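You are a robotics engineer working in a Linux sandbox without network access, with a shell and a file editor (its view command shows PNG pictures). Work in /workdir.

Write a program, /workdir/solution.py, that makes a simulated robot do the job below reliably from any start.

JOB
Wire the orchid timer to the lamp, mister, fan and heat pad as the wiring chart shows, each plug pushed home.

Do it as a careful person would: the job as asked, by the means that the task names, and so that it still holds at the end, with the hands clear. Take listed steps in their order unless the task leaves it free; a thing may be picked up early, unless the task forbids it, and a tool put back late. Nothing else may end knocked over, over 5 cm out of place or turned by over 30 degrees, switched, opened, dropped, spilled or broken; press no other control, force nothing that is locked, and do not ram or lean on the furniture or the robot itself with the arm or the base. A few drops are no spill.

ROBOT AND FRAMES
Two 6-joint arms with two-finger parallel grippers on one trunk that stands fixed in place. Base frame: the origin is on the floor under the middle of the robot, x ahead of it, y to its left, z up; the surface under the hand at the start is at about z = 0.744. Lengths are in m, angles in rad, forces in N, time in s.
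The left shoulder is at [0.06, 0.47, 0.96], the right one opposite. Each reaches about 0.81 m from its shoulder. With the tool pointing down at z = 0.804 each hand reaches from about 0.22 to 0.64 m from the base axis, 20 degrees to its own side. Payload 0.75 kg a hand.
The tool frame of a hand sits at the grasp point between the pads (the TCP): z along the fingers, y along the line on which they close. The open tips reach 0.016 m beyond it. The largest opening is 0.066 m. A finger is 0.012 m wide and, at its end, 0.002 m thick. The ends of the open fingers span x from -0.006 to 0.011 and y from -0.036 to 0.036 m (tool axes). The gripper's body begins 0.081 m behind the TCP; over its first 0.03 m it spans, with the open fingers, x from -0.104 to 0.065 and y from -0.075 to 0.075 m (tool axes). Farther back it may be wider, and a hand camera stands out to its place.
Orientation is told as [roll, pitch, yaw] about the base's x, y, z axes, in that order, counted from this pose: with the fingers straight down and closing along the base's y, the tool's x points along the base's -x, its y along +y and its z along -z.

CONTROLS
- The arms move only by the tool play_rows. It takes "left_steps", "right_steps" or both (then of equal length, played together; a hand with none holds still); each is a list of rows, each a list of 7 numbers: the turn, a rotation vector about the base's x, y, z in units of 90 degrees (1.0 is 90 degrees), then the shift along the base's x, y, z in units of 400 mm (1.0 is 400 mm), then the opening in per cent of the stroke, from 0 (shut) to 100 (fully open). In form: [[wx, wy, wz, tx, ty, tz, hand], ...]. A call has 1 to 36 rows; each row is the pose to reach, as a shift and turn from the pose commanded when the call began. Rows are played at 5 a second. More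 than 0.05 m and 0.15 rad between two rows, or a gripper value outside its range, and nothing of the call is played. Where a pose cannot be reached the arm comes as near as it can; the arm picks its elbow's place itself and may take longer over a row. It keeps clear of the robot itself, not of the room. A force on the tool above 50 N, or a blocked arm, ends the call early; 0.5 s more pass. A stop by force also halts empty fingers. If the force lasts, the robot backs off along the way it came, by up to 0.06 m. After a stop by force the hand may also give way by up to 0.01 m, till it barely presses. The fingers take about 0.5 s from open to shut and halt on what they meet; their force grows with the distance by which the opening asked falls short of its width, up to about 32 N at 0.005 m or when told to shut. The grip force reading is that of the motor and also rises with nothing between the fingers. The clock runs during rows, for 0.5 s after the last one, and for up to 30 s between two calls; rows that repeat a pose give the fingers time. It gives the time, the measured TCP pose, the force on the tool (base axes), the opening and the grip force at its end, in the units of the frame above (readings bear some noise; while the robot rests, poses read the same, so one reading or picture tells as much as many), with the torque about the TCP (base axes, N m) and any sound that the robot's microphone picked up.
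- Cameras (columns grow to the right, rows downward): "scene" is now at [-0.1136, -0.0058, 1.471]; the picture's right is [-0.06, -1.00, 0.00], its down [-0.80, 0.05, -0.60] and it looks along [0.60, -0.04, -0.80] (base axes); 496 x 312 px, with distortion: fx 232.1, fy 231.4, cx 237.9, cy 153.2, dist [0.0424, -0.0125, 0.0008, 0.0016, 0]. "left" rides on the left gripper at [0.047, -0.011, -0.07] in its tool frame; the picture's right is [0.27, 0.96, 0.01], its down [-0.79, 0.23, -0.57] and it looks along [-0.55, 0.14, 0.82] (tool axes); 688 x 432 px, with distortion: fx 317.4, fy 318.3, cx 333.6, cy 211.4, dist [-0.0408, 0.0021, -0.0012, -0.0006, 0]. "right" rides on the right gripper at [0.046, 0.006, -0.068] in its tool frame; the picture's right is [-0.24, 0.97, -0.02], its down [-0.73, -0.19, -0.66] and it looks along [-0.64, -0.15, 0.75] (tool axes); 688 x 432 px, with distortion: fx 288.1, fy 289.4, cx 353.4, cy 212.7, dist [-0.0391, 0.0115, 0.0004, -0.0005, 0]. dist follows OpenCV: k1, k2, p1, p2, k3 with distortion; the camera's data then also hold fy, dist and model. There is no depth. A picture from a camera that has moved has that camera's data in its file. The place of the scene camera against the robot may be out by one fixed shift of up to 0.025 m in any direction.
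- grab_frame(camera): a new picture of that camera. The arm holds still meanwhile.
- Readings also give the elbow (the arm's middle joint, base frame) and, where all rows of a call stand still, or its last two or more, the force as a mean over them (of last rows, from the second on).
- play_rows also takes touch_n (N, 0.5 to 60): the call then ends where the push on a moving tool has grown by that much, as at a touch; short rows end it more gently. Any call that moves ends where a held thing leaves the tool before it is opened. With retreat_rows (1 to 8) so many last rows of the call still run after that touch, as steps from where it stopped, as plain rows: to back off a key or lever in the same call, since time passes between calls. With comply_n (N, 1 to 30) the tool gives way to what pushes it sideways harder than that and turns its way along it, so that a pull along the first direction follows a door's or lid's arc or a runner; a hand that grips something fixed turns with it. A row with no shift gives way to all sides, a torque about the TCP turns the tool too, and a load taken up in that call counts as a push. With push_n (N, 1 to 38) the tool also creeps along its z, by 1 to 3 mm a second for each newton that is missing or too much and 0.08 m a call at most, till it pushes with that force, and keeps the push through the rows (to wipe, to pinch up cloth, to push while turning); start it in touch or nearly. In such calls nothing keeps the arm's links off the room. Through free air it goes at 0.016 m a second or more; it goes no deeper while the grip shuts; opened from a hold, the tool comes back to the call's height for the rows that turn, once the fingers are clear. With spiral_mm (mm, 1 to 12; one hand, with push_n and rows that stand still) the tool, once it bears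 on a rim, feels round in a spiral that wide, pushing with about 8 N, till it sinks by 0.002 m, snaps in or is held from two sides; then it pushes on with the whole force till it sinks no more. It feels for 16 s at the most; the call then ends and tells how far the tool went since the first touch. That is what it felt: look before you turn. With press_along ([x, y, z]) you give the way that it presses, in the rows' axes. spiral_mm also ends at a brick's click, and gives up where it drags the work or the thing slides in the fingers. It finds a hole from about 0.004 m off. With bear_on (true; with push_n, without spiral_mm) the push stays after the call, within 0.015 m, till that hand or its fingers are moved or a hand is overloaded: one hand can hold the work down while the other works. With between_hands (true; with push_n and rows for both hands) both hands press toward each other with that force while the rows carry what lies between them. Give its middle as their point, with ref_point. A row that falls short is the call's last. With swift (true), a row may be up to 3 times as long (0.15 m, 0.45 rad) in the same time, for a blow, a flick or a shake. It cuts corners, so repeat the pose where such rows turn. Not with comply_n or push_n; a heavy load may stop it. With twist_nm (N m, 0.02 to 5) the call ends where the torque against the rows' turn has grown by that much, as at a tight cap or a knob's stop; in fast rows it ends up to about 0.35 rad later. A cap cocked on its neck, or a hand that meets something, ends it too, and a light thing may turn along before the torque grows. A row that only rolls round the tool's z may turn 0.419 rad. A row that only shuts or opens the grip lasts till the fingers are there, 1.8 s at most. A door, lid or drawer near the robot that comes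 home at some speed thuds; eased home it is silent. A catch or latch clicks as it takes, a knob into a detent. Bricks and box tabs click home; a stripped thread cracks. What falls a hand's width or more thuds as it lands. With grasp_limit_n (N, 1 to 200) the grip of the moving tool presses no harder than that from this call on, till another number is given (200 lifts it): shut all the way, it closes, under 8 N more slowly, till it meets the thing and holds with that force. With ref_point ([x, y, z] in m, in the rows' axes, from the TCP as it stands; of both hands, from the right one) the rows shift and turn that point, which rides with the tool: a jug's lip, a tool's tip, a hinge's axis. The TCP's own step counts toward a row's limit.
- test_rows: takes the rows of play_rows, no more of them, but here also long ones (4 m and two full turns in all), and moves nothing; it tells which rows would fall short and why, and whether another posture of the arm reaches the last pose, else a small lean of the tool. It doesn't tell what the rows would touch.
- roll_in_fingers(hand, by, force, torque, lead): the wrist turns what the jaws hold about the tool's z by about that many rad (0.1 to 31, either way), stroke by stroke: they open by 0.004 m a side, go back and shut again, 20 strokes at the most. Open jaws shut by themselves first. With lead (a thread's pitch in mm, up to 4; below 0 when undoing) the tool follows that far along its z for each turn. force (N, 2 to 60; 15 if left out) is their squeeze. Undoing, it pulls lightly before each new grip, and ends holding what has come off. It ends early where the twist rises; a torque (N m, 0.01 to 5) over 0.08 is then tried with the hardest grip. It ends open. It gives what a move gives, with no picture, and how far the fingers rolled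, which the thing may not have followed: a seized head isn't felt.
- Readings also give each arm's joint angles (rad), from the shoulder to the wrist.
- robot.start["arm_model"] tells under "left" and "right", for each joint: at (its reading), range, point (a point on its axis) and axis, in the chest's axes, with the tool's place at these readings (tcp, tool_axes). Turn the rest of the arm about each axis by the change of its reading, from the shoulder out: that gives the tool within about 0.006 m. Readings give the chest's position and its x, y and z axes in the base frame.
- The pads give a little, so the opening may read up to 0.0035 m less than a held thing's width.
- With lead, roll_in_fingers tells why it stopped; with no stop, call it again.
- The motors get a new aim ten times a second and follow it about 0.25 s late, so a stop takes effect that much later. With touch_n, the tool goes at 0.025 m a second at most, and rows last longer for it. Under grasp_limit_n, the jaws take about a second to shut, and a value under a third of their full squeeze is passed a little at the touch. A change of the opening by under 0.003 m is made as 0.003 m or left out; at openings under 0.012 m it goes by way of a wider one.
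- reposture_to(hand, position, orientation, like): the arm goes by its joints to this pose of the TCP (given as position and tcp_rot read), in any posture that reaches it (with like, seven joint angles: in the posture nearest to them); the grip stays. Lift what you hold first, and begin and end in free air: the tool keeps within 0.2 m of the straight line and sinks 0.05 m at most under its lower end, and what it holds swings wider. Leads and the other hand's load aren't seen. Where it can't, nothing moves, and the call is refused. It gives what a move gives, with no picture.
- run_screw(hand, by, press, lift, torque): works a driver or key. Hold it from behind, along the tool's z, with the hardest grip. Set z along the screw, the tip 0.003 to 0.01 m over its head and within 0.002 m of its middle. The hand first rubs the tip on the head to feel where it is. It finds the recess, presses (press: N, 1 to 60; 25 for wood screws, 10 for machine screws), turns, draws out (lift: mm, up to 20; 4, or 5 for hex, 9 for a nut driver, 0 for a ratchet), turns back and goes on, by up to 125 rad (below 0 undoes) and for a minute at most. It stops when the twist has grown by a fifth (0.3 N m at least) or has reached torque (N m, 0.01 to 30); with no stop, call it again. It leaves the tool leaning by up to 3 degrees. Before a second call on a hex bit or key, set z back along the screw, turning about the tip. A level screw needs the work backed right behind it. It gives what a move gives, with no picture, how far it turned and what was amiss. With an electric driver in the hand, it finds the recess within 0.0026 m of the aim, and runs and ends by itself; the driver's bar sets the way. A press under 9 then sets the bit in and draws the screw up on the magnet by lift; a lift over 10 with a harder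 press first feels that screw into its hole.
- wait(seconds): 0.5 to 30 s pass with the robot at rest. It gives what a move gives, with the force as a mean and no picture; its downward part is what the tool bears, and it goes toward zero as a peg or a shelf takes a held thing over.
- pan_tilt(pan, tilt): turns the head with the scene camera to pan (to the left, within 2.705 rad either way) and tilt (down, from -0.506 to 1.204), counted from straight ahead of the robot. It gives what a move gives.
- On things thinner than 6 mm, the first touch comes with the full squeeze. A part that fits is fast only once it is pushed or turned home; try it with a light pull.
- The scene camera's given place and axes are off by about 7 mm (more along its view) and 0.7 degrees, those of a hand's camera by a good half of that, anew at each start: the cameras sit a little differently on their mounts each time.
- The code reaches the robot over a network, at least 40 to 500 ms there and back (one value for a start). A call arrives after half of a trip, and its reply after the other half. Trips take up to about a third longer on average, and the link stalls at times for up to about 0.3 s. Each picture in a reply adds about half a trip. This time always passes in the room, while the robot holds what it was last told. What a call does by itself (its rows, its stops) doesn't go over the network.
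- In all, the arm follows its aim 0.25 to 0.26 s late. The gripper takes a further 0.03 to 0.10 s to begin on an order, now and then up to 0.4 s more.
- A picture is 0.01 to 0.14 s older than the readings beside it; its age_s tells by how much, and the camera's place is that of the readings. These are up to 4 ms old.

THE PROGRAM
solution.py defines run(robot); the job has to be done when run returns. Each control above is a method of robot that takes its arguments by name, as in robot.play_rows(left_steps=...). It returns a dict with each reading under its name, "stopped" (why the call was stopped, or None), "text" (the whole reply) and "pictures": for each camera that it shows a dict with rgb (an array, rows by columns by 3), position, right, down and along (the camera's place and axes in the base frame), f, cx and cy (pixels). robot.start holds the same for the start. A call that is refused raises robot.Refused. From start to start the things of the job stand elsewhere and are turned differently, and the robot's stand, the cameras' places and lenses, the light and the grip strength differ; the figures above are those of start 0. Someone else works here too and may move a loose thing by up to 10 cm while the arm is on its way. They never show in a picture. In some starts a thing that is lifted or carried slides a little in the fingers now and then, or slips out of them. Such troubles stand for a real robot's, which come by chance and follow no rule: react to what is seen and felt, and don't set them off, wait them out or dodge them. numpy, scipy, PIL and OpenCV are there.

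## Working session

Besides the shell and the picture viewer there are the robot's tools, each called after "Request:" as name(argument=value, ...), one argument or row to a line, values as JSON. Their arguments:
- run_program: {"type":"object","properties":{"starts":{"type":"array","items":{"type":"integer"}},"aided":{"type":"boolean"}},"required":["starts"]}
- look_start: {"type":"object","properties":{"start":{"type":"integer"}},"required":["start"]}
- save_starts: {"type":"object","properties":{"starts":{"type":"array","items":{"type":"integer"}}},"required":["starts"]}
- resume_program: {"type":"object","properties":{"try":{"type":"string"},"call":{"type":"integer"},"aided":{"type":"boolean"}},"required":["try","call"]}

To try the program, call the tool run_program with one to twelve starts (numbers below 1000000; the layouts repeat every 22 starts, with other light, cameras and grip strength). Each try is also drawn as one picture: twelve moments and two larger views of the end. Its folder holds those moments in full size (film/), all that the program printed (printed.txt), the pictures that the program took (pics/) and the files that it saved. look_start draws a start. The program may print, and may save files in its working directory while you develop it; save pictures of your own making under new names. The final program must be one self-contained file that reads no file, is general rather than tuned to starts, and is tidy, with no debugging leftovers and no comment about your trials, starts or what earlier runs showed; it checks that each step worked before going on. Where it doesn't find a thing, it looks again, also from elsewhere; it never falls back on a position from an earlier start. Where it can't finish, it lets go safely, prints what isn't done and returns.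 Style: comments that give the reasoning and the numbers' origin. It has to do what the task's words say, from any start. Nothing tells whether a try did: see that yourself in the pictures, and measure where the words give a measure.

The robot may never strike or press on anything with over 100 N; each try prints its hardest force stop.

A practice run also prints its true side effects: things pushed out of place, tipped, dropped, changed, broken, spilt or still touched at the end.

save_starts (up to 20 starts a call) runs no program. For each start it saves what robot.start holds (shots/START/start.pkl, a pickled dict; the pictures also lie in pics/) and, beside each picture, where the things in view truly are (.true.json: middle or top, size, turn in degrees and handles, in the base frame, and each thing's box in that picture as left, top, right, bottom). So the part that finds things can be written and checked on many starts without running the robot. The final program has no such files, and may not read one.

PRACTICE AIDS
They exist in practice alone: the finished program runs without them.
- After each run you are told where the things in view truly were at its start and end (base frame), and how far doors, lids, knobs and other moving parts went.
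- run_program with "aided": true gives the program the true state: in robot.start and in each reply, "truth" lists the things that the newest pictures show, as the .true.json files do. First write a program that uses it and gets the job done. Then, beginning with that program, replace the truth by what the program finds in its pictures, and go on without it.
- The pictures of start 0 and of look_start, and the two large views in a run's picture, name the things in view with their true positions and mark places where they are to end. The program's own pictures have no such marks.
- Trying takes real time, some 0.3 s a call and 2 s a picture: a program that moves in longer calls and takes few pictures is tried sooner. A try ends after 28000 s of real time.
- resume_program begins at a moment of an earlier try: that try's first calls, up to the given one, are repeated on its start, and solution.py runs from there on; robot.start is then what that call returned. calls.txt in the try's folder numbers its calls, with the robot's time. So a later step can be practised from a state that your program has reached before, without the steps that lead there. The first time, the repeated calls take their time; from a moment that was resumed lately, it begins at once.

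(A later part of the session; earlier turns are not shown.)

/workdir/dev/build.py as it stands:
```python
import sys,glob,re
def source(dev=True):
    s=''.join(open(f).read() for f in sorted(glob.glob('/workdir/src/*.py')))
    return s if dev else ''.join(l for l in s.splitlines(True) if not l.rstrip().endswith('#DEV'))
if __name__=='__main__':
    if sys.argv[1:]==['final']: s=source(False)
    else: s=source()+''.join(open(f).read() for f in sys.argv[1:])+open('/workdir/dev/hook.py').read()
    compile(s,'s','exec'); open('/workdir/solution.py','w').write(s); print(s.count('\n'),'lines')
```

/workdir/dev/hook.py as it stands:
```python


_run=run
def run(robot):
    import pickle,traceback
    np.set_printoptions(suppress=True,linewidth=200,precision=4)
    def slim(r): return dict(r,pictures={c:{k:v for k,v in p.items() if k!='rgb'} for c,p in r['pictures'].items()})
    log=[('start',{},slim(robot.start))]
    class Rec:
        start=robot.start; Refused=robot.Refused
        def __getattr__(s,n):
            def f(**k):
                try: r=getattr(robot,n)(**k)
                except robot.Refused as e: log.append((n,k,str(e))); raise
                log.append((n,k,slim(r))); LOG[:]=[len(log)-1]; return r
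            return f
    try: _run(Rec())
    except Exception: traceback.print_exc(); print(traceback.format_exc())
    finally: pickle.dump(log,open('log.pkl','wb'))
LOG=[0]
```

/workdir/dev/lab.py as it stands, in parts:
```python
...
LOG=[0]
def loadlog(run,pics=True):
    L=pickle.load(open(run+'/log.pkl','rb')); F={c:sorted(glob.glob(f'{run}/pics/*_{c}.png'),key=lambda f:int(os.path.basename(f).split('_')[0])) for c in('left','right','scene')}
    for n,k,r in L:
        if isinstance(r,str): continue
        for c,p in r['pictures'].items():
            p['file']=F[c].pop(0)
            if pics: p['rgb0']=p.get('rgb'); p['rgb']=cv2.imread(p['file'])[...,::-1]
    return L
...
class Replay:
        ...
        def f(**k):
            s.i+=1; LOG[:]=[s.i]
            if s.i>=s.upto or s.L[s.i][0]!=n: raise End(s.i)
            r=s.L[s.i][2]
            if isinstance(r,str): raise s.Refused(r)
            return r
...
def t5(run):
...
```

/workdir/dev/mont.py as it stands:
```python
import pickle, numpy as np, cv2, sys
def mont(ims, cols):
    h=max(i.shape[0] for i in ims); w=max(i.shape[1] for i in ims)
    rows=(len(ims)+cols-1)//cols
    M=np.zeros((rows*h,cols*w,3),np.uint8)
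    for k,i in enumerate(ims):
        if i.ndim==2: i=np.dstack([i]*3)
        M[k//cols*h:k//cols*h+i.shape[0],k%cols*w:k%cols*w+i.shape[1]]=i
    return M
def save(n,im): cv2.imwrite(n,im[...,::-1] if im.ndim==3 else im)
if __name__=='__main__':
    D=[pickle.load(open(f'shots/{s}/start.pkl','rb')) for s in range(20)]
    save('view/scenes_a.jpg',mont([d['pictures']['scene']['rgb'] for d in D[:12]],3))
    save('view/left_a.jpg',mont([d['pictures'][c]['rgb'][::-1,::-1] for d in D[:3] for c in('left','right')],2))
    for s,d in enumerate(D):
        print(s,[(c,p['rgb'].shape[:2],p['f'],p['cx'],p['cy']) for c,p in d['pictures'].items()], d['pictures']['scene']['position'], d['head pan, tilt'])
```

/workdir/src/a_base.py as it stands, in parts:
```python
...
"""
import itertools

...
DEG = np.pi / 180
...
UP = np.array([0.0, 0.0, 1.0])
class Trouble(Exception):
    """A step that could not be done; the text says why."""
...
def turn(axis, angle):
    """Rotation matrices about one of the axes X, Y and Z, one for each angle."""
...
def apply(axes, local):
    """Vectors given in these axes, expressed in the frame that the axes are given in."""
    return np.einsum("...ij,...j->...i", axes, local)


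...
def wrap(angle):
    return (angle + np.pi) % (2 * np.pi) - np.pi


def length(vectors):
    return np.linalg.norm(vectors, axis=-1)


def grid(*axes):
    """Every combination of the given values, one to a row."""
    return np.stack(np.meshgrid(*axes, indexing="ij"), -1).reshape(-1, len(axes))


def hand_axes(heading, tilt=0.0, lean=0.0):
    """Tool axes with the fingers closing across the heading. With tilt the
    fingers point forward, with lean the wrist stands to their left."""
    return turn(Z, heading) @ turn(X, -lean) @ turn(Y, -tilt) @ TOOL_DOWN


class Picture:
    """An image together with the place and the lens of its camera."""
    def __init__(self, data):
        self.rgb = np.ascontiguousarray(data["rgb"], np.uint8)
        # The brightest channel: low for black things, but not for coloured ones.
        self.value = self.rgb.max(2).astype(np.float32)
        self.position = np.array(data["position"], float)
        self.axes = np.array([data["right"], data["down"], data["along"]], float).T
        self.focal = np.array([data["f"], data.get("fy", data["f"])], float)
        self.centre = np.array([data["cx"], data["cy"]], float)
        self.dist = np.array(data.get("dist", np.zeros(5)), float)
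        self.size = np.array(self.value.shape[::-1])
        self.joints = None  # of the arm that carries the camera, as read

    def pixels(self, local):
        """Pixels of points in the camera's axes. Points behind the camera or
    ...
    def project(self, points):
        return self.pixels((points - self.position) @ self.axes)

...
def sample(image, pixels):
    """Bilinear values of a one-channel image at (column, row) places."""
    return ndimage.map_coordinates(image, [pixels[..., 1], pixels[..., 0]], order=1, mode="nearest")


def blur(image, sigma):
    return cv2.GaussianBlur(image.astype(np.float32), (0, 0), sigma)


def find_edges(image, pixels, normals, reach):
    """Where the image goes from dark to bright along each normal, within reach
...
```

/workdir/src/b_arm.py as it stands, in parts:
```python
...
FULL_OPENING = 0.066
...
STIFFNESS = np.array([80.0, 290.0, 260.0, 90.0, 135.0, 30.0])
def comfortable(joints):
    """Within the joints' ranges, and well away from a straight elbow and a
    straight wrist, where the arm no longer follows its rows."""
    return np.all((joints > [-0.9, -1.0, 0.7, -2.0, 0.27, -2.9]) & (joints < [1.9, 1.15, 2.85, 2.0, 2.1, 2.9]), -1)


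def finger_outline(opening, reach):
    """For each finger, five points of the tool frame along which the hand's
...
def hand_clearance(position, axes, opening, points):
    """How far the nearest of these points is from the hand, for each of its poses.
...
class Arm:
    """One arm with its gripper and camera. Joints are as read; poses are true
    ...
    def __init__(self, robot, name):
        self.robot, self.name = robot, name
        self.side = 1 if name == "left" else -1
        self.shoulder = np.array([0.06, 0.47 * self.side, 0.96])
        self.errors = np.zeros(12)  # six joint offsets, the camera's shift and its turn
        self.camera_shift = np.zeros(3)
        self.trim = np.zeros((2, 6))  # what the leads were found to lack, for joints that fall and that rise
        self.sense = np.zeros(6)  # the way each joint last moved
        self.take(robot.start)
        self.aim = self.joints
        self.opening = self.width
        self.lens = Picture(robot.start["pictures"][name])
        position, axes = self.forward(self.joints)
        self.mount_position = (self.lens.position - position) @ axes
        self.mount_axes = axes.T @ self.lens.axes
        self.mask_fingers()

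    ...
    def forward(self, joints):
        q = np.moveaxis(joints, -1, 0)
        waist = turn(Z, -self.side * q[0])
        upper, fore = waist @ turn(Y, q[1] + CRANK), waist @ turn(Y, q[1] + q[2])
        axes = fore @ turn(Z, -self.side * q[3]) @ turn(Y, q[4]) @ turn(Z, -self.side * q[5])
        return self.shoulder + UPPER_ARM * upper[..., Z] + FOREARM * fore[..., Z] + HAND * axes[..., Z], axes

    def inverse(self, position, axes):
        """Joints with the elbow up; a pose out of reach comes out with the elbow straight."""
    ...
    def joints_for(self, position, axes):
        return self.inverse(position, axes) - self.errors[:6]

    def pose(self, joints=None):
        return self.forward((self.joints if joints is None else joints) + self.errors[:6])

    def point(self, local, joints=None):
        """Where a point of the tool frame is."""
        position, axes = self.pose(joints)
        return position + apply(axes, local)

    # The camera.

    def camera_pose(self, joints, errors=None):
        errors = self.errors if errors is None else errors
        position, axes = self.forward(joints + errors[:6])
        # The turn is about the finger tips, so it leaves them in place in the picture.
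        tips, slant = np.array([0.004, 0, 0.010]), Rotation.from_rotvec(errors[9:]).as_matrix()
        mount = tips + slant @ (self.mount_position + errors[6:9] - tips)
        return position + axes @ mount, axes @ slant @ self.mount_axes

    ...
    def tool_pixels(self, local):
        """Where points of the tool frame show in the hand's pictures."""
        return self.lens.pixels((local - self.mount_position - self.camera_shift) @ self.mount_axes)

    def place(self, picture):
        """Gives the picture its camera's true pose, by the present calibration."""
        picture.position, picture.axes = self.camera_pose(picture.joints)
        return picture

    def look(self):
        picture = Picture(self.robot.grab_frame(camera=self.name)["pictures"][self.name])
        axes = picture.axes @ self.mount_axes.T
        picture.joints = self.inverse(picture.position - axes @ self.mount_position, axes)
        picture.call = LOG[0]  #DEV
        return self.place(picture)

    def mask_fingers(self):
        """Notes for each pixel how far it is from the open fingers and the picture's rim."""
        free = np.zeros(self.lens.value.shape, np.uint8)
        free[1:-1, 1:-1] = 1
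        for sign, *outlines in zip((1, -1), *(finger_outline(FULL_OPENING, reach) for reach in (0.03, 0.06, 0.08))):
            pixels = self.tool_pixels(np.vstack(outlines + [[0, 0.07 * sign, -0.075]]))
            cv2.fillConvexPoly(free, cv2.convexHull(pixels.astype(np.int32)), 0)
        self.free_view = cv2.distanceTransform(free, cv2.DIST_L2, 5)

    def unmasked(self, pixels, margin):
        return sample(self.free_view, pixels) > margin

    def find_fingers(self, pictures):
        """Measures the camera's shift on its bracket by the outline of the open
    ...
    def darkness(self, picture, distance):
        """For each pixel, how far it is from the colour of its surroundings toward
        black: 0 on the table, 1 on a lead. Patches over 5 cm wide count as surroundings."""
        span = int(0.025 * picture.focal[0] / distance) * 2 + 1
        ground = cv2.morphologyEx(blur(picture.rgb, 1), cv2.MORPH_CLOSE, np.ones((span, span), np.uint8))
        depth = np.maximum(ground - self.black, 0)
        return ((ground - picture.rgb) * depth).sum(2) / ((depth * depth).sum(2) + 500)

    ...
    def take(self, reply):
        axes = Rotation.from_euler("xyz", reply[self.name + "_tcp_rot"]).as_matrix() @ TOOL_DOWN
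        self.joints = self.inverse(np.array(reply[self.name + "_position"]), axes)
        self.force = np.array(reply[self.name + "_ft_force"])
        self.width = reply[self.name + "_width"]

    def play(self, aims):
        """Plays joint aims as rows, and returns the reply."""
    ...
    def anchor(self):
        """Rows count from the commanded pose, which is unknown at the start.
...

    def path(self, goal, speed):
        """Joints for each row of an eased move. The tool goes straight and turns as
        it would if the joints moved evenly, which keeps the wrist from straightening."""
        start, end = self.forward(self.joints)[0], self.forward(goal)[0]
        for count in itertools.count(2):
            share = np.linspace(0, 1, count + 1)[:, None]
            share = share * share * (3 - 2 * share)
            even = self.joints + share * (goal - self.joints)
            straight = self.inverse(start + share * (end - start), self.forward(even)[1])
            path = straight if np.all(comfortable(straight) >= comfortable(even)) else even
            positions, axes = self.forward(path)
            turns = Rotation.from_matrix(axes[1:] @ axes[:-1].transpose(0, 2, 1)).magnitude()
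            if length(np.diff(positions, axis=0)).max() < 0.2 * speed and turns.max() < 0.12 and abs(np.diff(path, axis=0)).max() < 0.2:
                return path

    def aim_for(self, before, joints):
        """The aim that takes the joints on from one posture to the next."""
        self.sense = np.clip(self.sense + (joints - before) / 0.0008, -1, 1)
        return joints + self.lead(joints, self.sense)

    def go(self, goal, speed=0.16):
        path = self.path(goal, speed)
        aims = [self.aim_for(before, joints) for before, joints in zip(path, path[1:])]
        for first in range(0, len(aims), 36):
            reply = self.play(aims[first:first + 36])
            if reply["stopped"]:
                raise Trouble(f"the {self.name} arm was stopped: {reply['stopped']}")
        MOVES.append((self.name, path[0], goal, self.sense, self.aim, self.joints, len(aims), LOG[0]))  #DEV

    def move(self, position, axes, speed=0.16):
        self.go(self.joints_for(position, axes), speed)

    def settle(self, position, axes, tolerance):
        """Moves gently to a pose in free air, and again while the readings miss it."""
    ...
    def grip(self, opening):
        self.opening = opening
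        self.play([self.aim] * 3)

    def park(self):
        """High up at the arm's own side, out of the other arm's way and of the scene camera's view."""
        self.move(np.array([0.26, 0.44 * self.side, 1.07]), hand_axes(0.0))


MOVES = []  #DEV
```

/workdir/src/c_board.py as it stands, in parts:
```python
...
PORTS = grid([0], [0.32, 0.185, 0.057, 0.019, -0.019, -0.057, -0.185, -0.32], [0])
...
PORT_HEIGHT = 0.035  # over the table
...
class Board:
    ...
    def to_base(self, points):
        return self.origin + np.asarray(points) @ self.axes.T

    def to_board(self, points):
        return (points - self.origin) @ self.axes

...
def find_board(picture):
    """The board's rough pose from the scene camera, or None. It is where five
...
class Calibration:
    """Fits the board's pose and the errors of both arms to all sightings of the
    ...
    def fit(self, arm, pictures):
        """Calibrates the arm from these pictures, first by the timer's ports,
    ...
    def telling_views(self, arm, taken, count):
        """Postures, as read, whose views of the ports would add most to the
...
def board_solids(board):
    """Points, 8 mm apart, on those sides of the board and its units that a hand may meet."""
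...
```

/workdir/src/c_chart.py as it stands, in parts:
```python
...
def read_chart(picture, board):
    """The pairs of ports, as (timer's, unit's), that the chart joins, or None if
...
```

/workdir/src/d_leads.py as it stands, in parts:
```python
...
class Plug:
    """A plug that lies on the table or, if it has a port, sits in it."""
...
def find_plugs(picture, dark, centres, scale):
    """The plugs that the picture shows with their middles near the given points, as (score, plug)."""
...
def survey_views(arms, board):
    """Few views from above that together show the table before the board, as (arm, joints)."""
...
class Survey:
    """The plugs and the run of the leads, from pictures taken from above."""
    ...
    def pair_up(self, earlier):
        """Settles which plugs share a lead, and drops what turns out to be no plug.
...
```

```bash
cd /workdir && python3 - <<'E'
s=open('src/b_arm.py').read()
a=s.index('    def mask_fingers(self):'); b=s.index('    def unmasked(self')
s=s[:a]+'''    def finger_distance(self, opening):
        """For each pixel, how far it is from the fingers and the picture's rim."""
        free = np.zeros(self.lens.value.shape, np.uint8)
        free[1:-1, 1:-1] = 1
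        for sign, *outlines in zip((1, -1), *(finger_outline(opening, reach) for reach in (0.03, 0.06, 0.08))):
            pixels = self.tool_pixels(np.vstack(outlines + [[0, 0.07 * sign, -0.075]]))
            cv2.fillConvexPoly(free, cv2.convexHull(pixels.astype(np.int32)), 0)
        return cv2.distanceTransform(free, cv2.DIST_L2, 5)

'''+s[b:]
s=s.replace("self.mask_fingers()","self.free_view = self.finger_distance(FULL_OPENING)")
s=s.replace('''        picture.call = LOG[0]  #DEV
''','''        picture.free_view = self.finger_distance(self.width)
        picture.call = LOG[0]  #DEV
''')
s=s.replace('''MOVES = []  #DEV
''','''MOVES = []  #DEV
NOTES = []  #DEV
def note(kind, **k): NOTES.append((LOG[0], kind, k))  #DEV
''')
open('src/b_arm.py','w').write(s)
s=open('src/a_base.py').read()
s=s.replace('''        self.joints = None  # of the arm that carries the camera, as read
''','''        self.joints = None  # of the arm that carries the camera, as read
        self.free_view = None  # each pixel's distance from that arm's fingers
''')
open('src/a_base.py','w').write(s)
E
cat > src/e_close.py <<'E'


# ---------------------------------------------------------------- a plug from close by

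class Pose:
    """A plug's middle and axes, in the base frame or in a tool's."""

    def __init__(self, centre, axes):
        self.centre, self.axes = centre, axes

    def point(self, local):
        return self.centre + np.asarray(local) @ self.axes.T

    def moved(self, change):
        """Shifted along and turned about its own axes."""
        return Pose(self.point(change[:3]), self.axes @ Rotation.from_rotvec(change[3:]).as_matrix())

    def in_tool(self, position, axes):
        return Pose((self.centre - position) @ axes, axes.T @ self.axes)

    def in_base(self, position, axes):
        return Pose(position + axes @ self.centre, axes @ self.axes)

    def tool_pose(self, centre, axes):
        """Where the tool that has this hold must be to give the plug that pose."""
        axes = axes @ np.swapaxes(self.axes, -1, -2)
        return centre - apply(axes, self.centre), axes


def plug_outline(picture, pose, scale):
    """Points of the plug's frame that lie on its outline in the picture, and the outward
    normals there. Its black parts are the body, with edges rounded by 1.2 mm, and the conical sleeve."""
    ball = grid(*[[-1, -0.4, 0.4, 1]] * 3)
    body = grid(*[[-1, 1]] * 3)[:, None] * (BODY - 0.0012) + 0.0013 * ball / length(ball)[:, None]
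    ring = turn(X, np.arange(0, 360, 15) * DEG)[..., Y]
    sleeve = np.vstack([0.0038 * ring - [BODY[X], 0, 0], 0.0027 * ring + [TAIL, 0, 0]])
    hulls = []
    for corners in (scale * body.reshape(-1, 3), scale * sleeve):
        pixels = picture.project(pose.point(corners)).astype(np.float32)
        order = cv2.convexHull(pixels, returnPoints=False)[:, 0]
        hulls.append((corners[order], pixels[order]))
    points, normals = [], []
    for (corners, pixels), (_, other) in zip(hulls, hulls[::-1]):
        for i, side in enumerate(pixels - np.roll(pixels, 1, 0)):
            for share in np.arange(1, length(side), 2) / length(side):
                if cv2.pointPolygonTest(other, tuple(pixels[i] - share * side), True) < -4:
                    points.append(corners[i] + share * (corners[i - 1] - corners[i]))
                    normals.append(side[::-1] * [1, -1] / length(side))
    return np.reshape(points, (-1, 3)), np.reshape(normals, (-1, 2))


def fit_plug(arm, pictures, guess, spread, scale):
    """Fits a plug's outline to the edges in an arm's pictures. The spread says how far the
    guess may be off in its six freedoms. Returns the pose and the share of the outline found."""
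    images = [blur(picture.value, 0.7) for picture in pictures]
    change = np.zeros(6)

    def misses(change):
        pose = guess.moved(spread * change)
        return np.concatenate([((picture.project(pose.point(points)) - edges) * normals).sum(1) - arm.glare
                               for picture, points, normals, edges in matches])

    def residuals(change):
        miss = misses(change)
        return np.r_[change, weight * miss / (1 + (3 * miss / reach) ** 2) ** 0.4]

    for reach in (9, 6, 4, 3, 3):
        pose, matches, weights = guess.moved(spread * change), [], []
        for picture, image in zip(pictures, images):
            points, normals = plug_outline(picture, pose, scale)
            pixels = picture.project(pose.point(points))
            shown = sample(picture.free_view, pixels + 2 * normals) > 2
            edges, contrast = find_edges(image, pixels[shown], normals[shown], reach)
            matches.append((picture, points[shown], normals[shown], edges))
            weights.append(np.clip(4 * contrast / (sample(image, edges) + 10) - 0.5, 0, 1))
        weight = np.concatenate(weights)
        change = optimize.least_squares(residuals, change, method="lm").x
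    fit_plug.last = matches, weight, misses(change)  #DEV
    return guess.moved(spread * change), weight @ (abs(misses(change)) < 1.2) / (len(weight) + 1)
E
cat > dev/f1.py <<'E'
exec(open('dev/lab.py').read())
# offline: fit on run 008 pictures (pre-grasp, in hand, seated)
DQ={'right':np.array([-.9,-3.3,1.4,30.7,-8.5,-.4])/1e3,'left':np.array([3.3,5.1,-10.5,-38.9,54,-107.3])/1e3}
L=loadlog('runs/008_start0')
print([(i,n) for i,(n,k,r) in enumerate(L) if 'grab' in n][:12])
E
python3 dev/f1.py
```

```text
[(5, 'grab_frame:'), (13, 'grab_frame:open'), (19, 'grab_frame:front'), (40, 'grab_frame:in'), (44, 'grab_frame:after'), (46, 'grab_frame:'), (54, 'grab_frame:open'), (60, 'grab_frame:front'), (81, 'grab_frame:in'), (85, 'grab_frame:after'), (87, 'grab_frame:'), (95, 'grab_frame:open')]
```

```bash
cd /workdir && python3 - <<'E'
s=open('src/b_arm.py').read()
a=s.index('    def path(self'); b=s.index('            positions, axes = self.forward(path)')
s=s[:a]+'''    def path(self, origin, goal, speed):
        """Joints for each row of an eased move. The tool goes straight and turns as
        it would if the joints moved evenly, which keeps the wrist from straightening."""
        start, end = self.forward(origin)[0], self.forward(goal)[0]
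        for count in itertools.count(2):
            share = np.linspace(0, 1, count + 1)[:, None]
            share = share * share * (3 - 2 * share)
            even = origin + share * (goal - origin)
            straight = self.inverse(start + share * (end - start), self.forward(even)[1])
            path = straight if np.all(comfortable(straight) >= comfortable(even)) else even
'''+s[b:]
s=s.replace("path = self.path(goal, speed)","path = self.path(self.joints, goal, speed)")
a=s.index('    def park(self'); b=s.index('\nMOVES = []')
s=s[:a].rstrip('\n')+'\n\n'+s[b:]
s=s.replace('''        self.take(robot.start)
''','''        # High up at the arm's own side, out of the other arm's way and of the scene camera's view.
        self.rest = self.inverse(np.array([0.25, 0.44 * self.side, 1.07]), hand_axes(0.0))
        self.take(robot.start)
''')
s=s.replace('''    # The camera.
''','''    def bend(self, local, force):
        """How far the aims must lead the joints for a point of the tool to press with this force."""
        slopes = (self.point(local, self.joints + 1e-5 * np.eye(6)) - self.point(local)) / 1e-5
        return slopes @ force / STIFFNESS

    # The camera.
''')
open('src/b_arm.py','w').write(s)
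E
cat > src/f_plan.py <<'E'


# ---------------------------------------------------------------- what to do next

TILTS = np.arange(-10, 36, 2.5) * DEG
LEANS = np.arange(-35, 36, 5) * DEG
NARROW = 0.021  # the opening that takes a plug with 4 mm to spare on each side


def hold_at(tilt, backward=False):
    """The hold on a plug that is taken off the table with the finger tips just touching it.
    The pads then bear a little behind the body's middle, which leaves its front free."""
    axes = np.swapaxes(hand_axes(np.pi * backward, tilt), -1, -2)
    pad, down = np.array([0, 0, 0.0105]), -axes[..., Z]
    lowest = np.max(down @ (np.array([[0.011, 0, 0.016], [-0.0015, 0, 0.016]]) - pad).T, -1)
    return Pose(pad + (lowest - BODY[Z])[..., None] * down, axes)


def strain(arm, position, axes):
    """A cost for working at these poses: 0 if easy, infinite if the arm cannot get there and away again."""
    joints = arm.joints_for(position, axes)
    cost = (np.maximum((joints[..., 2] - 1.0) / -0.2, 0) ** 2 + np.maximum((joints[..., 4] - 0.5) / -0.15, 0) ** 2
            + np.maximum((abs(joints[..., 3]) - 1.2) / 0.6, 0) ** 2)
    away = [arm.joints_for(position + 0.05 * way, axes) for way in (UP, -axes[..., Z])]
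    return np.where(comfortable(np.array(away + [joints])).all(0), cost, np.inf)


def crowding(clearance, least, ample):
    """A cost that rises from 0 at ample clearance to 2 at the least that will do, and is infinite below."""
    return np.where(clearance < least, np.inf, 2 * np.maximum((ample - clearance) / (ample - least), 0) ** 2)


Seating = collections.namedtuple("Seating", "cost arm plug tilt port lean")
Shifting = collections.namedtuple("Shifting", "cost arm plug tilt backward grasp goal")


class Planner:
    """Chooses the next step from a survey."""

    def __init__(self, survey, arms, solids):
        self.board, self.arms, self.plugs, self.clutter = survey.board, arms, survey.plugs, survey.clutter
        box = grid(np.linspace(-0.03, 0.012, 8), [-0.007, 0.007], [-0.007, 0.007])
        self.solids = np.vstack([solids, self.clutter, self.clutter + 0.015 * UP]
                                + [plug.to_base(box) for plug in self.plugs if plug.port is not None])

    def litter(self, but):
        """The ground plan of all cables, and of all loose plugs but one. The sides of the
        fingers would brush these aside; only their tips must not come down on them."""
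        outline = np.vstack([grid(np.linspace(-1, 1, 6), [-1, 1], [0]) * (BODY - 0.002), grid([-0.018, 0.019], [0], [0])])
        points = np.vstack([plug.to_base(outline) for plug in self.plugs if plug is not but and plug.port is None]
                           + [plug.cable[:len(plug.cable) // 2 + 1] for plug in self.plugs])
        return points * [1, 1, 0] + (self.board.origin[Z] - PORT_HEIGHT + 0.004) * UP

    def cost_at(self, arm, position, axes):
        near = self.solids[length(self.solids - position.reshape(-1, 3)[0]) < 0.25]
        return strain(arm, position, axes) + crowding(hand_clearance(position, axes, NARROW, near), 0.001, 0.008)

    def table_costs(self, arm, holds, centre, heading, litter):
        """The cost of each of these holds on something that lies on the table."""
        position, axes = holds.tool_pose(centre, turn(Z, heading))
        return self.cost_at(arm, position, axes) + crowding(hand_clearance(position, axes, NARROW, litter), 0, 0.004)

    @functools.cache
    def port_costs(self, arm, port):
        """The cost of each tilt and lean for a plug that sits in the port."""
        centre = self.board.to_base(self.board.ports[port] - [BODY[X], 0, 0])
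        position, axes = hold_at(TILTS[:, None]).tool_pose(centre, self.board.axes @ turn(X, -LEANS))
        # The waist is the softest joint, so the push should have little lever about it.
        lever = self.board.to_board(arm.shoulder)[Y] - PORTS[port, Y]
        return self.cost_at(arm, position, axes) + (LEANS / 0.5) ** 2 + ((TILTS[:, None] - 0.38) / 0.25) ** 2 + (lever / 0.4) ** 4

    @functools.cache
    def plug_costs(self, arm, plug):
        return self.table_costs(arm, hold_at(TILTS), plug.centre, plug.heading, self.litter(plug))

    def seating(self, plug, port):
        """The best way to take a loose plug straight to a port."""
        ways = []
        for arm in self.arms:
            costs = self.plug_costs(arm, plug)[:, None] + self.port_costs(arm, port)
            tilt, lean = np.unravel_index(costs.argmin(), costs.shape)
            ways.append(Seating(costs.min(), arm, plug, TILTS[tilt], port, LEANS[lean]))
        return min(ways, key=lambda way: way.cost)

    def effort(self, plug, port):
        """What it takes to get a plug into a port, with a stop on the way if need be."""
        return min(self.seating(plug, port).cost, 12) + 15 * length(self.board.to_board(plug.centre) - PORTS[port])

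    def errands(self, wiring):
        """The (plug, port) pairs that may be done next, the best first. A lead that is begun comes before all others."""
        partner = dict(wiring + [pair[::-1] for pair in wiring])
        seated = {plug.port: plug for plug in self.plugs if plug.port is not None}
        begun = [(plug.mate, partner[port]) for port, plug in seated.items() if partner[port] not in seated]
        if begun:
            return [(plug, port) for plug, port in begun if plug and plug.port is None]
        leads = [(a, b) for a, b in itertools.combinations(self.plugs, 2) if a.mate is b and a.port is None and b.port is None]
        pairs = [pair for pair in wiring if pair[0] not in seated]
        if not leads or not pairs:
            return []
        efforts = np.array([[[self.effort(a, p) + self.effort(b, q) for p, q in (pair, pair[::-1])] for pair in pairs] for a, b in leads])
        errands = []
        for lead, pair in zip(*optimize.linear_sum_assignment(efforts.min(2))):
            errands += zip(leads[lead], pairs[pair][::-1] if efforts[lead, pair].argmin() else pairs[pair])

        def rank(errand):
            """Plugs near the board go first, and those last whose cable would come to lie on other plugs."""
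            plug, port = errand
            places = np.reshape([self.board.to_board(other.centre) for other in self.plugs
                                 if other.port is None and other not in (plug, plug.mate)], (-1, 1, 3))
            buried = np.all(abs(places - PORTS[[port, partner[port]]])[..., :2] < [0.13, 0.03], -1).sum()
            return min(self.seating(*errand).cost, 30) / 3 + 3 * buried - 20 * self.board.to_board(plug.centre)[X]
        return sorted(errands, key=rank)

    def shifting(self, plug, port):
        """The best way to lay a plug on a free spot, pointing at the board, from which it can go to the port.
        If the fingers cannot get at the plug itself, they take its cable instead."""
        litter = self.litter(plug)
        grasps = [(0, plug, litter)]
        for index in range(3, len(plug.cable) // 2, 2):
            point, along = plug.cable[index], plug.cable[index - 1] - plug.cable[index + 1]
            grasp = Plug([*point[:2], plug.centre[Z]], np.arctan2(along[Y], along[X]))
            own = cKDTree(plug.cable[max(index - 6, 0):index + 7, :2]).query(litter[:, :2])[0] < 1e-6
            grasps.append((6 + 0.3 * index, grasp, litter[~own]))
        takings = [(extra + cost + abs(tilt - 0.15), arm, tilt, backward, grasp)
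                   for extra, grasp, around in grasps for arm in self.arms for backward in (False, True)
                   for tilt, cost in zip(TILTS[:14:3], 3 * backward + self.table_costs(
                       arm, hold_at(TILTS[:14:3], backward), grasp.centre, grasp.heading, around)) if cost < np.inf]

        options = grid(np.arange(-0.2, -0.07, 0.02), np.arange(-0.32, 0.33, 0.02), [BODY[Z] - PORT_HEIGHT], np.array([-40, 0, 40]) * DEG)
        centres = self.board.to_base(options[:, :3])
        foreign = litter[cKDTree(np.vstack([plug.cable[:50], plug.centre])[:, :2]).query(litter[:, :2])[0] > 1e-6]
        room = cKDTree(np.vstack([foreign, self.solids])[:, :2]).query(centres[:, :2])[0]
        costs = (150 * np.maximum(0.045 - room, 0) + 5 * length(options[:, :3] - PORTS[port]) + abs(options[:, 3])
                 + 100 * np.maximum(0.05 - length(centres - plug.centre), 0))
        if plug.mate and plug.mate.port is not None:
            costs[length(centres - plug.mate.centre) > CABLE_LENGTH - 0.07] = np.inf
        goals = [(costs[i], Plug(centres[i], self.board.heading + options[i, 3])) for i in costs.argsort()[:150] if costs[i] < np.inf]

        @functools.cache
        def onward(goal):
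            return min(np.min(self.table_costs(arm, hold_at(TILTS), goal.centre, goal.heading, foreign)[:, None]
                              + self.port_costs(arm, port), initial=20) for arm in self.arms)

        best = Shifting(np.inf, *[None] * 6)
        for taking, arm, tilt, backward, grasp in sorted(takings, key=lambda taking: taking[0])[:25]:
            hold = hold_at(tilt, backward)
            for cost, goal in goals:
                if taking + cost < best.cost:
                    cost += taking + strain(arm, *hold.tool_pose(goal.centre, turn(Z, goal.heading)))
                    if cost < best.cost and cost + onward(goal) / 2 < best.cost:
                        best = Shifting(cost + onward(goal) / 2, arm, plug, tilt, backward, grasp, goal)
        return best
E
sed -i 's/^import itertools/import collections\nimport functools\nimport itertools/' src/a_base.py
cat > dev/p2.py <<'E'
exec(open('dev/lab.py').read())
C=pickle.load(open('dev/t5.pkl','rb')); W=[(2,1),(3,0),(4,7),(5,6)]
if not os.path.exists('dev/sv.pkl'):
    SV={}
    for s,(arms,cal,o) in C.items():
        S=Survey(cal.board,[(a,a.place(p)) for a,p in o['survey']],[]); S.pair_up([]); S.dark=S.dark[2:3]; S.cells=None; SV[s]=S
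    pickle.dump(SV,open('dev/sv.pkl','wb'))
SV=pickle.load(open('dev/sv.pkl','rb'))
for s,(arms,cal,o) in C.items():
    S=SV[s]; b=S.board; t=time.time(); P=Planner(S,arms,board_solids(b)); E=P.errands(W); t1=time.time(); txt=[]
    for p,port in E:
        w=P.seating(p,port)
        if w.cost<np.inf: txt.append('%d:%s%.0f/%.0f(%.0f)'%(port,w.arm.name[0],w.tilt/DEG,w.lean/DEG,w.cost))
        else: t2=time.time(); w=P.shifting(p,port); txt.append('%d:SHIFT%s h%.0f(%.0f %s %s %.1fs)'%(port,b.to_board(p.centre)[:2].round(2),p.heading/DEG,w.cost,'' if w.grasp is p else 'cable',w.backward,time.time()-t2))
    print(s,len(S.clutter),'%.1fs'%(t1-t),*txt)
E
python3 dev/p2.py
```

```text
1 23 0.1s 4:r30/-10(2) 3:l25/5(2) 7:r20/0(0) 0:l35/-25(2) 2:l22/0(2) 1:l30/0(1) 6:r25/0(0) 5:r22/-5(1)
8 108 0.1s 0:l18/20(2) 2:l22/0(1) 6:r25/0(0) 7:r20/0(0) 5:r22/-5(1) 1:l30/0(1) 4:r25/-15(2) 3:l15/15(3)
9 8 0.1s 0:l32/-25(4) 2:l15/0(2) 1:l22/-20(1) 6:r25/0(0) 5:r22/0(1) 7:r20/5(0) 3:SHIFT[-0.08  0.29] h-14(6  True 0.1s) 4:SHIFT[-0.07 -0.26] h114(2  False 0.1s)
10 110 0.1s 2:l22/5(1) 5:r20/0(1) 6:r25/0(0) 0:l15/15(2) 1:l30/0(0) 3:l18/20(3) 7:r20/5(0) 4:r22/0(2)
13 3 0.1s 5:r22/0(1) 6:r25/0(0) 1:l22/-20(1) 2:l22/5(1) 3:l25/10(1) 4:r22/-10(2) 0:l20/20(1) 7:r20/0(0)
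14 11 0.1s 7:r15/0(1) 0:l15/15(2) 2:r25/-15(2) 1:l30/0(2) 6:r22/15(2) 5:r22/0(0) 3:l18/25(4) 4:SHIFT[-0.07 -0.21] h28(8 cable False 0.1s)
18 26 0.1s 6:r25/0(0) 7:r20/10(0) 3:l22/0(2) 5:r22/0(1) 4:r22/0(2) 0:l35/-30(2) 1:l32/-5(1) 2:l20/0(1)
2 91 0.1s 4:r22/-5(1) 7:r20/0(0) 1:l30/0(1) 3:r25/-10(1) 0:l35/-25(2) 5:r22/0(1) 2:l22/0(2) 6:r25/0(2)
21 101 0.1s 7:r20/0(0) 1:l30/0(1) 2:l22/0(1) 0:l12/20(2) 4:r30/-15(2) 3:l15/5(2) 6:SHIFT[-0.01 -0.14] h-46(9 cable False 0.1s) 5:SHIFT[-0.02 -0.01] h-48(8 cable False 0.1s)
3 109 0.1s 7:r22/0(0) 2:l22/0(1) 3:l28/0(2) 1:l30/-10(1) 5:l22/0(2) 6:r30/-15(1) 0:SHIFT[-0.02  0.3 ] h74(10 cable False 0.1s) 4:SHIFT[-0.06 -0.28] h2(2  False 0.1s)
4 15 0.1s 6:r25/5(0) 5:r35/0(2) 7:r12/0(2) 0:l20/20(1) 4:r12/0(3) 2:r22/-10(2) 3:l25/35(4) 1:l30/0(1)
5 1 0.1s 2:l22/0(1) 7:r22/0(0) 1:l30/-5(1) 4:l25/0(1) 6:r25/0(1) 0:l18/20(1) 5:r28/-25(5) 3:SHIFT[-0.03  0.17] h-12(9 cable False 0.1s)
6 36 0.1s 0:l22/15(1) 7:r15/5(3) 1:l35/10(1) 5:r22/0(1) 2:r22/0(2) 4:r12/0(2) 6:r25/5(0) 3:SHIFT[-0.11  0.2 ] h2(2  False 0.1s)
```

```bash
cd /workdir && cat > src/g_job.py <<'E'


# ---------------------------------------------------------------- the job

class Job:
    def __init__(self, robot):
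        self.robot = robot
        self.arms = [Arm(robot, name) for name in ("left", "right")]
        self.solids = grid([0.14], np.arange(-0.6, 0.6, 0.01), [0.84])  # the edge of the robot's own platform
        self.board = self.wiring = self.views = None
        self.plugs = []  # as last seen, or as last left

    # Getting about.

    def travel(self, arm, goal, speed=0.16):
        """Takes an arm to these joints, with a detour toward the robot if the straight
        way passes close to something. The other arm makes way first."""
        for other in self.arms:
            if other is not arm and goal is not arm.rest:
                self.park(other)

        def room(*postures):
            path = np.vstack([arm.path(a, b, 0.1) for a, b in zip(postures, postures[1:])])
            clearance = hand_clearance(*arm.pose(path), arm.opening, self.solids)
            return min(clearance.min(), 0.02, clearance[0] - 0.002, clearance[-1] - 0.002)

        position, axes = arm.forward((arm.joints + goal) / 2)
        detours = arm.inverse(position + grid([0, -0.05, -0.1, -0.15], [0], [0, 0.04]), axes)
        ways = [[goal]] + [[detour, goal] for detour in detours[comfortable(detours)]]
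        for posture in max(ways, key=lambda way: round(room(arm.joints, *way), 4)):
            arm.go(posture, speed)

    def park(self, arm):
        if abs(arm.joints - arm.rest).max() > 0.1:
            self.travel(arm, arm.rest)

    def look_from(self, arm, joints):
        arm.opening = FULL_OPENING
        self.travel(arm, joints)
        return arm.look()

    # Finding things.

    def get_bearings(self):
        """Finds the board, calibrates both arms on its ports, and reads the chart."""
        for arm in self.arms:
            arm.anchor()
            self.park(arm)
        scene = Picture(self.robot.grab_frame(camera="scene")["pictures"]["scene"])
        calibration = Calibration(find_board(scene), self.arms)
        for arm in self.arms:
            pictures = []
            for _ in range(4):
                views = calibration.telling_views(arm, [picture.joints for picture in pictures], 3)
                pictures += [self.look_from(arm, joints) for joints in views]
                arm.find_fingers(pictures)
                if calibration.fit(arm, pictures) >= 5:
                    break
        self.board = calibration.board
        self.solids = np.vstack([self.solids, board_solids(self.board)])
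        self.wiring = read_chart(scene, self.board)
        self.views = survey_views(self.arms, self.board)
        note("cal", board=self.board.values, arms=[(a.errors, a.camera_shift, a.glare, a.black) for a in self.arms], wiring=self.wiring)  #DEV

    def survey(self):
        # The arm that is already out looks first.
        order = sorted(self.views, key=lambda view: -abs(view[0].joints - view[0].rest).max())
        views = [(arm, self.look_from(arm, joints)) for arm, joints in order]
        seated = [Plug(plug.centre, plug.heading, plug.port) for plug in self.plugs if plug.port is not None]
        survey = Survey(self.board, views, seated)
        survey.pair_up(self.plugs)
        self.plugs = survey.plugs
        note("survey", views=[(a.name, p.call) for a, p in views], plugs=[(p.centre, p.heading, p.port, p.mate and self.plugs.index(p.mate), p.certainty, p.cable) for p in self.plugs])  #DEV
        return survey

    # Handling a plug.

    def pick(self, arm, plug, hold):
        """Takes a plug off the table, closing in on it by sight. Returns the hold that it got."""
        scale = self.board.scale
        position, axes = hold.tool_pose(plug.centre, turn(Z, plug.heading))
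        # The first look is from one side, so that the two looks together tell the plug's height.
        sides = position + 0.02 * UP + grid([0.01], [-0.045, 0.045, 0], [-0.045]) @ axes.T
        room = np.minimum(hand_clearance(sides, axes, FULL_OPENING, self.solids), 0.01)
        sides = arm.joints_for(sides, axes)
        pictures = [self.look_from(arm, sides[np.argmax(room + comfortable(sides))])]
        near = np.arange(-0.014, 0.0141, 0.002)
        found = [other for _, other in find_plugs(pictures[0], arm.darkness(pictures[0], 0.15), plug.centre + grid(near, near, [0]), scale)
                 if abs(wrap(other.heading - plug.heading)) < 30 * DEG]
        if not found:
            raise Trouble("a plug was no longer where it had been")
        seen = min(found, key=lambda other: length(other.centre - plug.centre))
        pose = Pose(seen.centre, turn(Z, seen.heading))
        arm.opening = NARROW
        for height in (0.018, 0.002, -0.001):
            pose, share = fit_plug(arm, pictures, pose, np.array([0.002, 0.002, 0.002, 0.03, 0.03, 0.1]), scale)
            note("fit", arm=arm.name, centre=pose.centre, axes=pose.axes, share=share, calls=[p.call for p in pictures])  #DEV
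            if share < 0.4:
                raise Trouble("a plug moved while the hand came for it")
            position, axes = hold.tool_pose(pose.centre + height * UP, turn(Z, np.arctan2(pose.axes[Y, X], pose.axes[X, X])))
            if height > 0:
                arm.settle(position, axes, 0.0015)
                pictures.append(arm.look())
        arm.move(position, axes)
        arm.grip(0)
        if not 0.009 < arm.width < 0.0145:
            raise Trouble("the fingers did not close on the plug alone")
        hold = pose.in_tool(*arm.pose())
        # The pads have centred the plug and squared it up.
        along = hold.axes[:, X] * [1, 0, 1] / length(hold.axes[::2, X])
        across = [0, np.sign(hold.axes[Y, Y]), 0]
        hold = Pose(hold.centre * [1, 0, 1], np.array([along, across, np.cross(along, across)]).T)
        note("hold", arm=arm.name, centre=hold.centre, axes=hold.axes, width=arm.width, call=arm.look().call)  #DEV
        return hold

    def let_go(self, arm):
        """Opens the fingers, and takes them up and away."""
        arm.grip(NARROW)
        position, axes = arm.pose()
        arm.move(position + 0.025 * (UP - axes[:, Z]), axes)

    def seat(self, step):
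        arm, board = step.arm, self.board
        hold = self.pick(arm, step.plug, hold_at(step.tilt))
        hole, tip = board.to_base(board.ports[step.port]), np.array([PIN_TIP * board.scale, 0, 0])

        def pin_at(*offset):
            return hold.tool_pose(hole + board.axes @ (offset - tip), board.axes @ turn(X, -step.lean))

        position, axes = arm.pose()
        arm.move(position + 0.03 * (UP - axes[:, Z]), axes, 0.1)
        self.travel(arm, arm.joints_for(*pin_at(-0.03, 0, 0.025)), 0.12)
        arm.settle(*pin_at(-0.012, 0, 0), 0.0015)
        if arm.width < 0.009:
            raise Trouble("a plug slipped out of the fingers")
        note("front", arm=arm.name, port=step.port, call=arm.look().call, tilt=step.tilt, lean=step.lean)  #DEV
        arm.settle(*pin_at(-0.007, 0, 0), 0.003)
        note("front", arm=arm.name, port=step.port, call=arm.look().call, tilt=step.tilt, lean=step.lean)  #DEV
        arm.settle(*pin_at(-0.003, 0, 0), 0.003)
        steer, snapped = np.zeros(3), False
        for force in (0, 0, 1, 2, 3, 4, 6, 8, 11, 14, 17, 20, 23, 26, 29):
            depth, *aside = board.to_board(arm.point(hold.point(tip)))
            if length(aside) > 0.006 or (force > 11 and depth < 0.0015):
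                break
            steer[1:] -= np.array(aside) * [300, 500] * (force > 0)
            aim = arm.aim_for(arm.joints, arm.joints_for(*pin_at(depth + 0.002, 0, 0)))
            aim += arm.bend(hold.point(tip), board.axes @ (steer + [force, 0, 0]))
            reply = arm.play([(arm.aim + aim) / 2, aim])
            snapped = "snap" in reply["text"]
            note("push", arm=arm.name, force=force, tip=board.to_board(arm.point(hold.point(tip))), felt=arm.force @ board.axes, lag=arm.aim - arm.joints, snap=snapped, stop=reply["stopped"], steer=steer.copy())  #DEV
            if snapped or reply["stopped"]:
                break
        note("in", arm=arm.name, call=arm.look().call)  #DEV
        slack = arm.joints + arm.lead(arm.joints, 0)
        for aim in np.linspace(arm.aim, slack, 5)[1:]:
            reply = arm.play([(arm.aim + aim) / 2, aim])
            note("ease", tip=board.to_board(arm.point(hold.point(tip))), felt=arm.force @ board.axes, stop=reply["stopped"])  #DEV
        if not snapped:
            arm.move(*pin_at(-0.02, 0, 0), 0.05)
            arm.move(*pin_at(-0.07, 0, 0), 0.1)
            arm.move(*hold.tool_pose(hole + board.axes @ [-0.1, 0, -0.027], board.axes))
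            raise Trouble("a plug did not go home")
        self.let_go(arm)
        note("after", arm=arm.name, port=step.port, call=arm.look().call)  #DEV
        step.plug.centre, step.plug.heading = hole - BODY[X] * board.scale * board.axes[:, X], board.heading
        step.plug.port = step.port

    def shift(self, step):
        arm, hold = step.arm, hold_at(step.tilt, step.backward)
        position, axes = hold.tool_pose(step.grasp.centre, turn(Z, step.grasp.heading))
        if step.grasp is step.plug:
            self.pick(arm, step.plug, hold)
        else:
            arm.opening = NARROW
            self.travel(arm, arm.joints_for(position + 0.05 * UP, axes))
            arm.settle(position + 0.012 * UP, axes, 0.002)
            arm.move(position - 0.004 * UP, axes, 0.06)
            arm.grip(0)
        position = arm.pose()[0]
        goal, goal_axes = hold.tool_pose(step.goal.centre, turn(Z, step.goal.heading))
        goal[Z] = position[Z]
        arm.move(position + 0.025 * (UP - axes[:, Z]), axes, 0.1)
        self.travel(arm, arm.joints_for(goal + 0.04 * UP, goal_axes), 0.12)
        arm.move(goal + 0.001 * UP, goal_axes, 0.06)
        self.let_go(arm)
        step.plug.centre, step.plug.heading = step.goal.centre, step.goal.heading

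    def work(self):
        self.get_bearings()
        for _ in range(14):
            planner = Planner(self.survey(), self.arms, self.solids)
            errands = planner.errands(self.wiring)
            if not errands:
                break
            step = planner.seating(*errands[0])
            if step.cost == np.inf:
                step = planner.shifting(*errands[0])
            if step.cost == np.inf:
                break
            print(LOG[0], type(step).__name__[:4], step.arm.name[0], errands[0][1], round(step.plug.certainty), end="; ")  #DEV
            try:
                (self.seat if isinstance(step, Seating) else self.shift)(step)
            except Trouble as trouble:
                print(trouble)
                self.let_go(step.arm)
        print(sorted(plug.port for plug in self.plugs if plug.port is not None), len(self.plugs))  #DEV


def run(robot):
    job = Job(robot)
    job.work()
    for arm in job.arms:
        job.park(arm)
E
python3 - <<'E'
s=open('/workdir/dev/hook.py').read()
s=s.replace("finally: pickle.dump(log,open('log.pkl','wb'))","finally: pickle.dump(log,open('log.pkl','wb')); pickle.dump((NOTES,MOVES),open('notes.pkl','wb'))")
open('/workdir/dev/hook.py','w').write(s)
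E
python3 dev/build.py
```

```text
1383 lines
```

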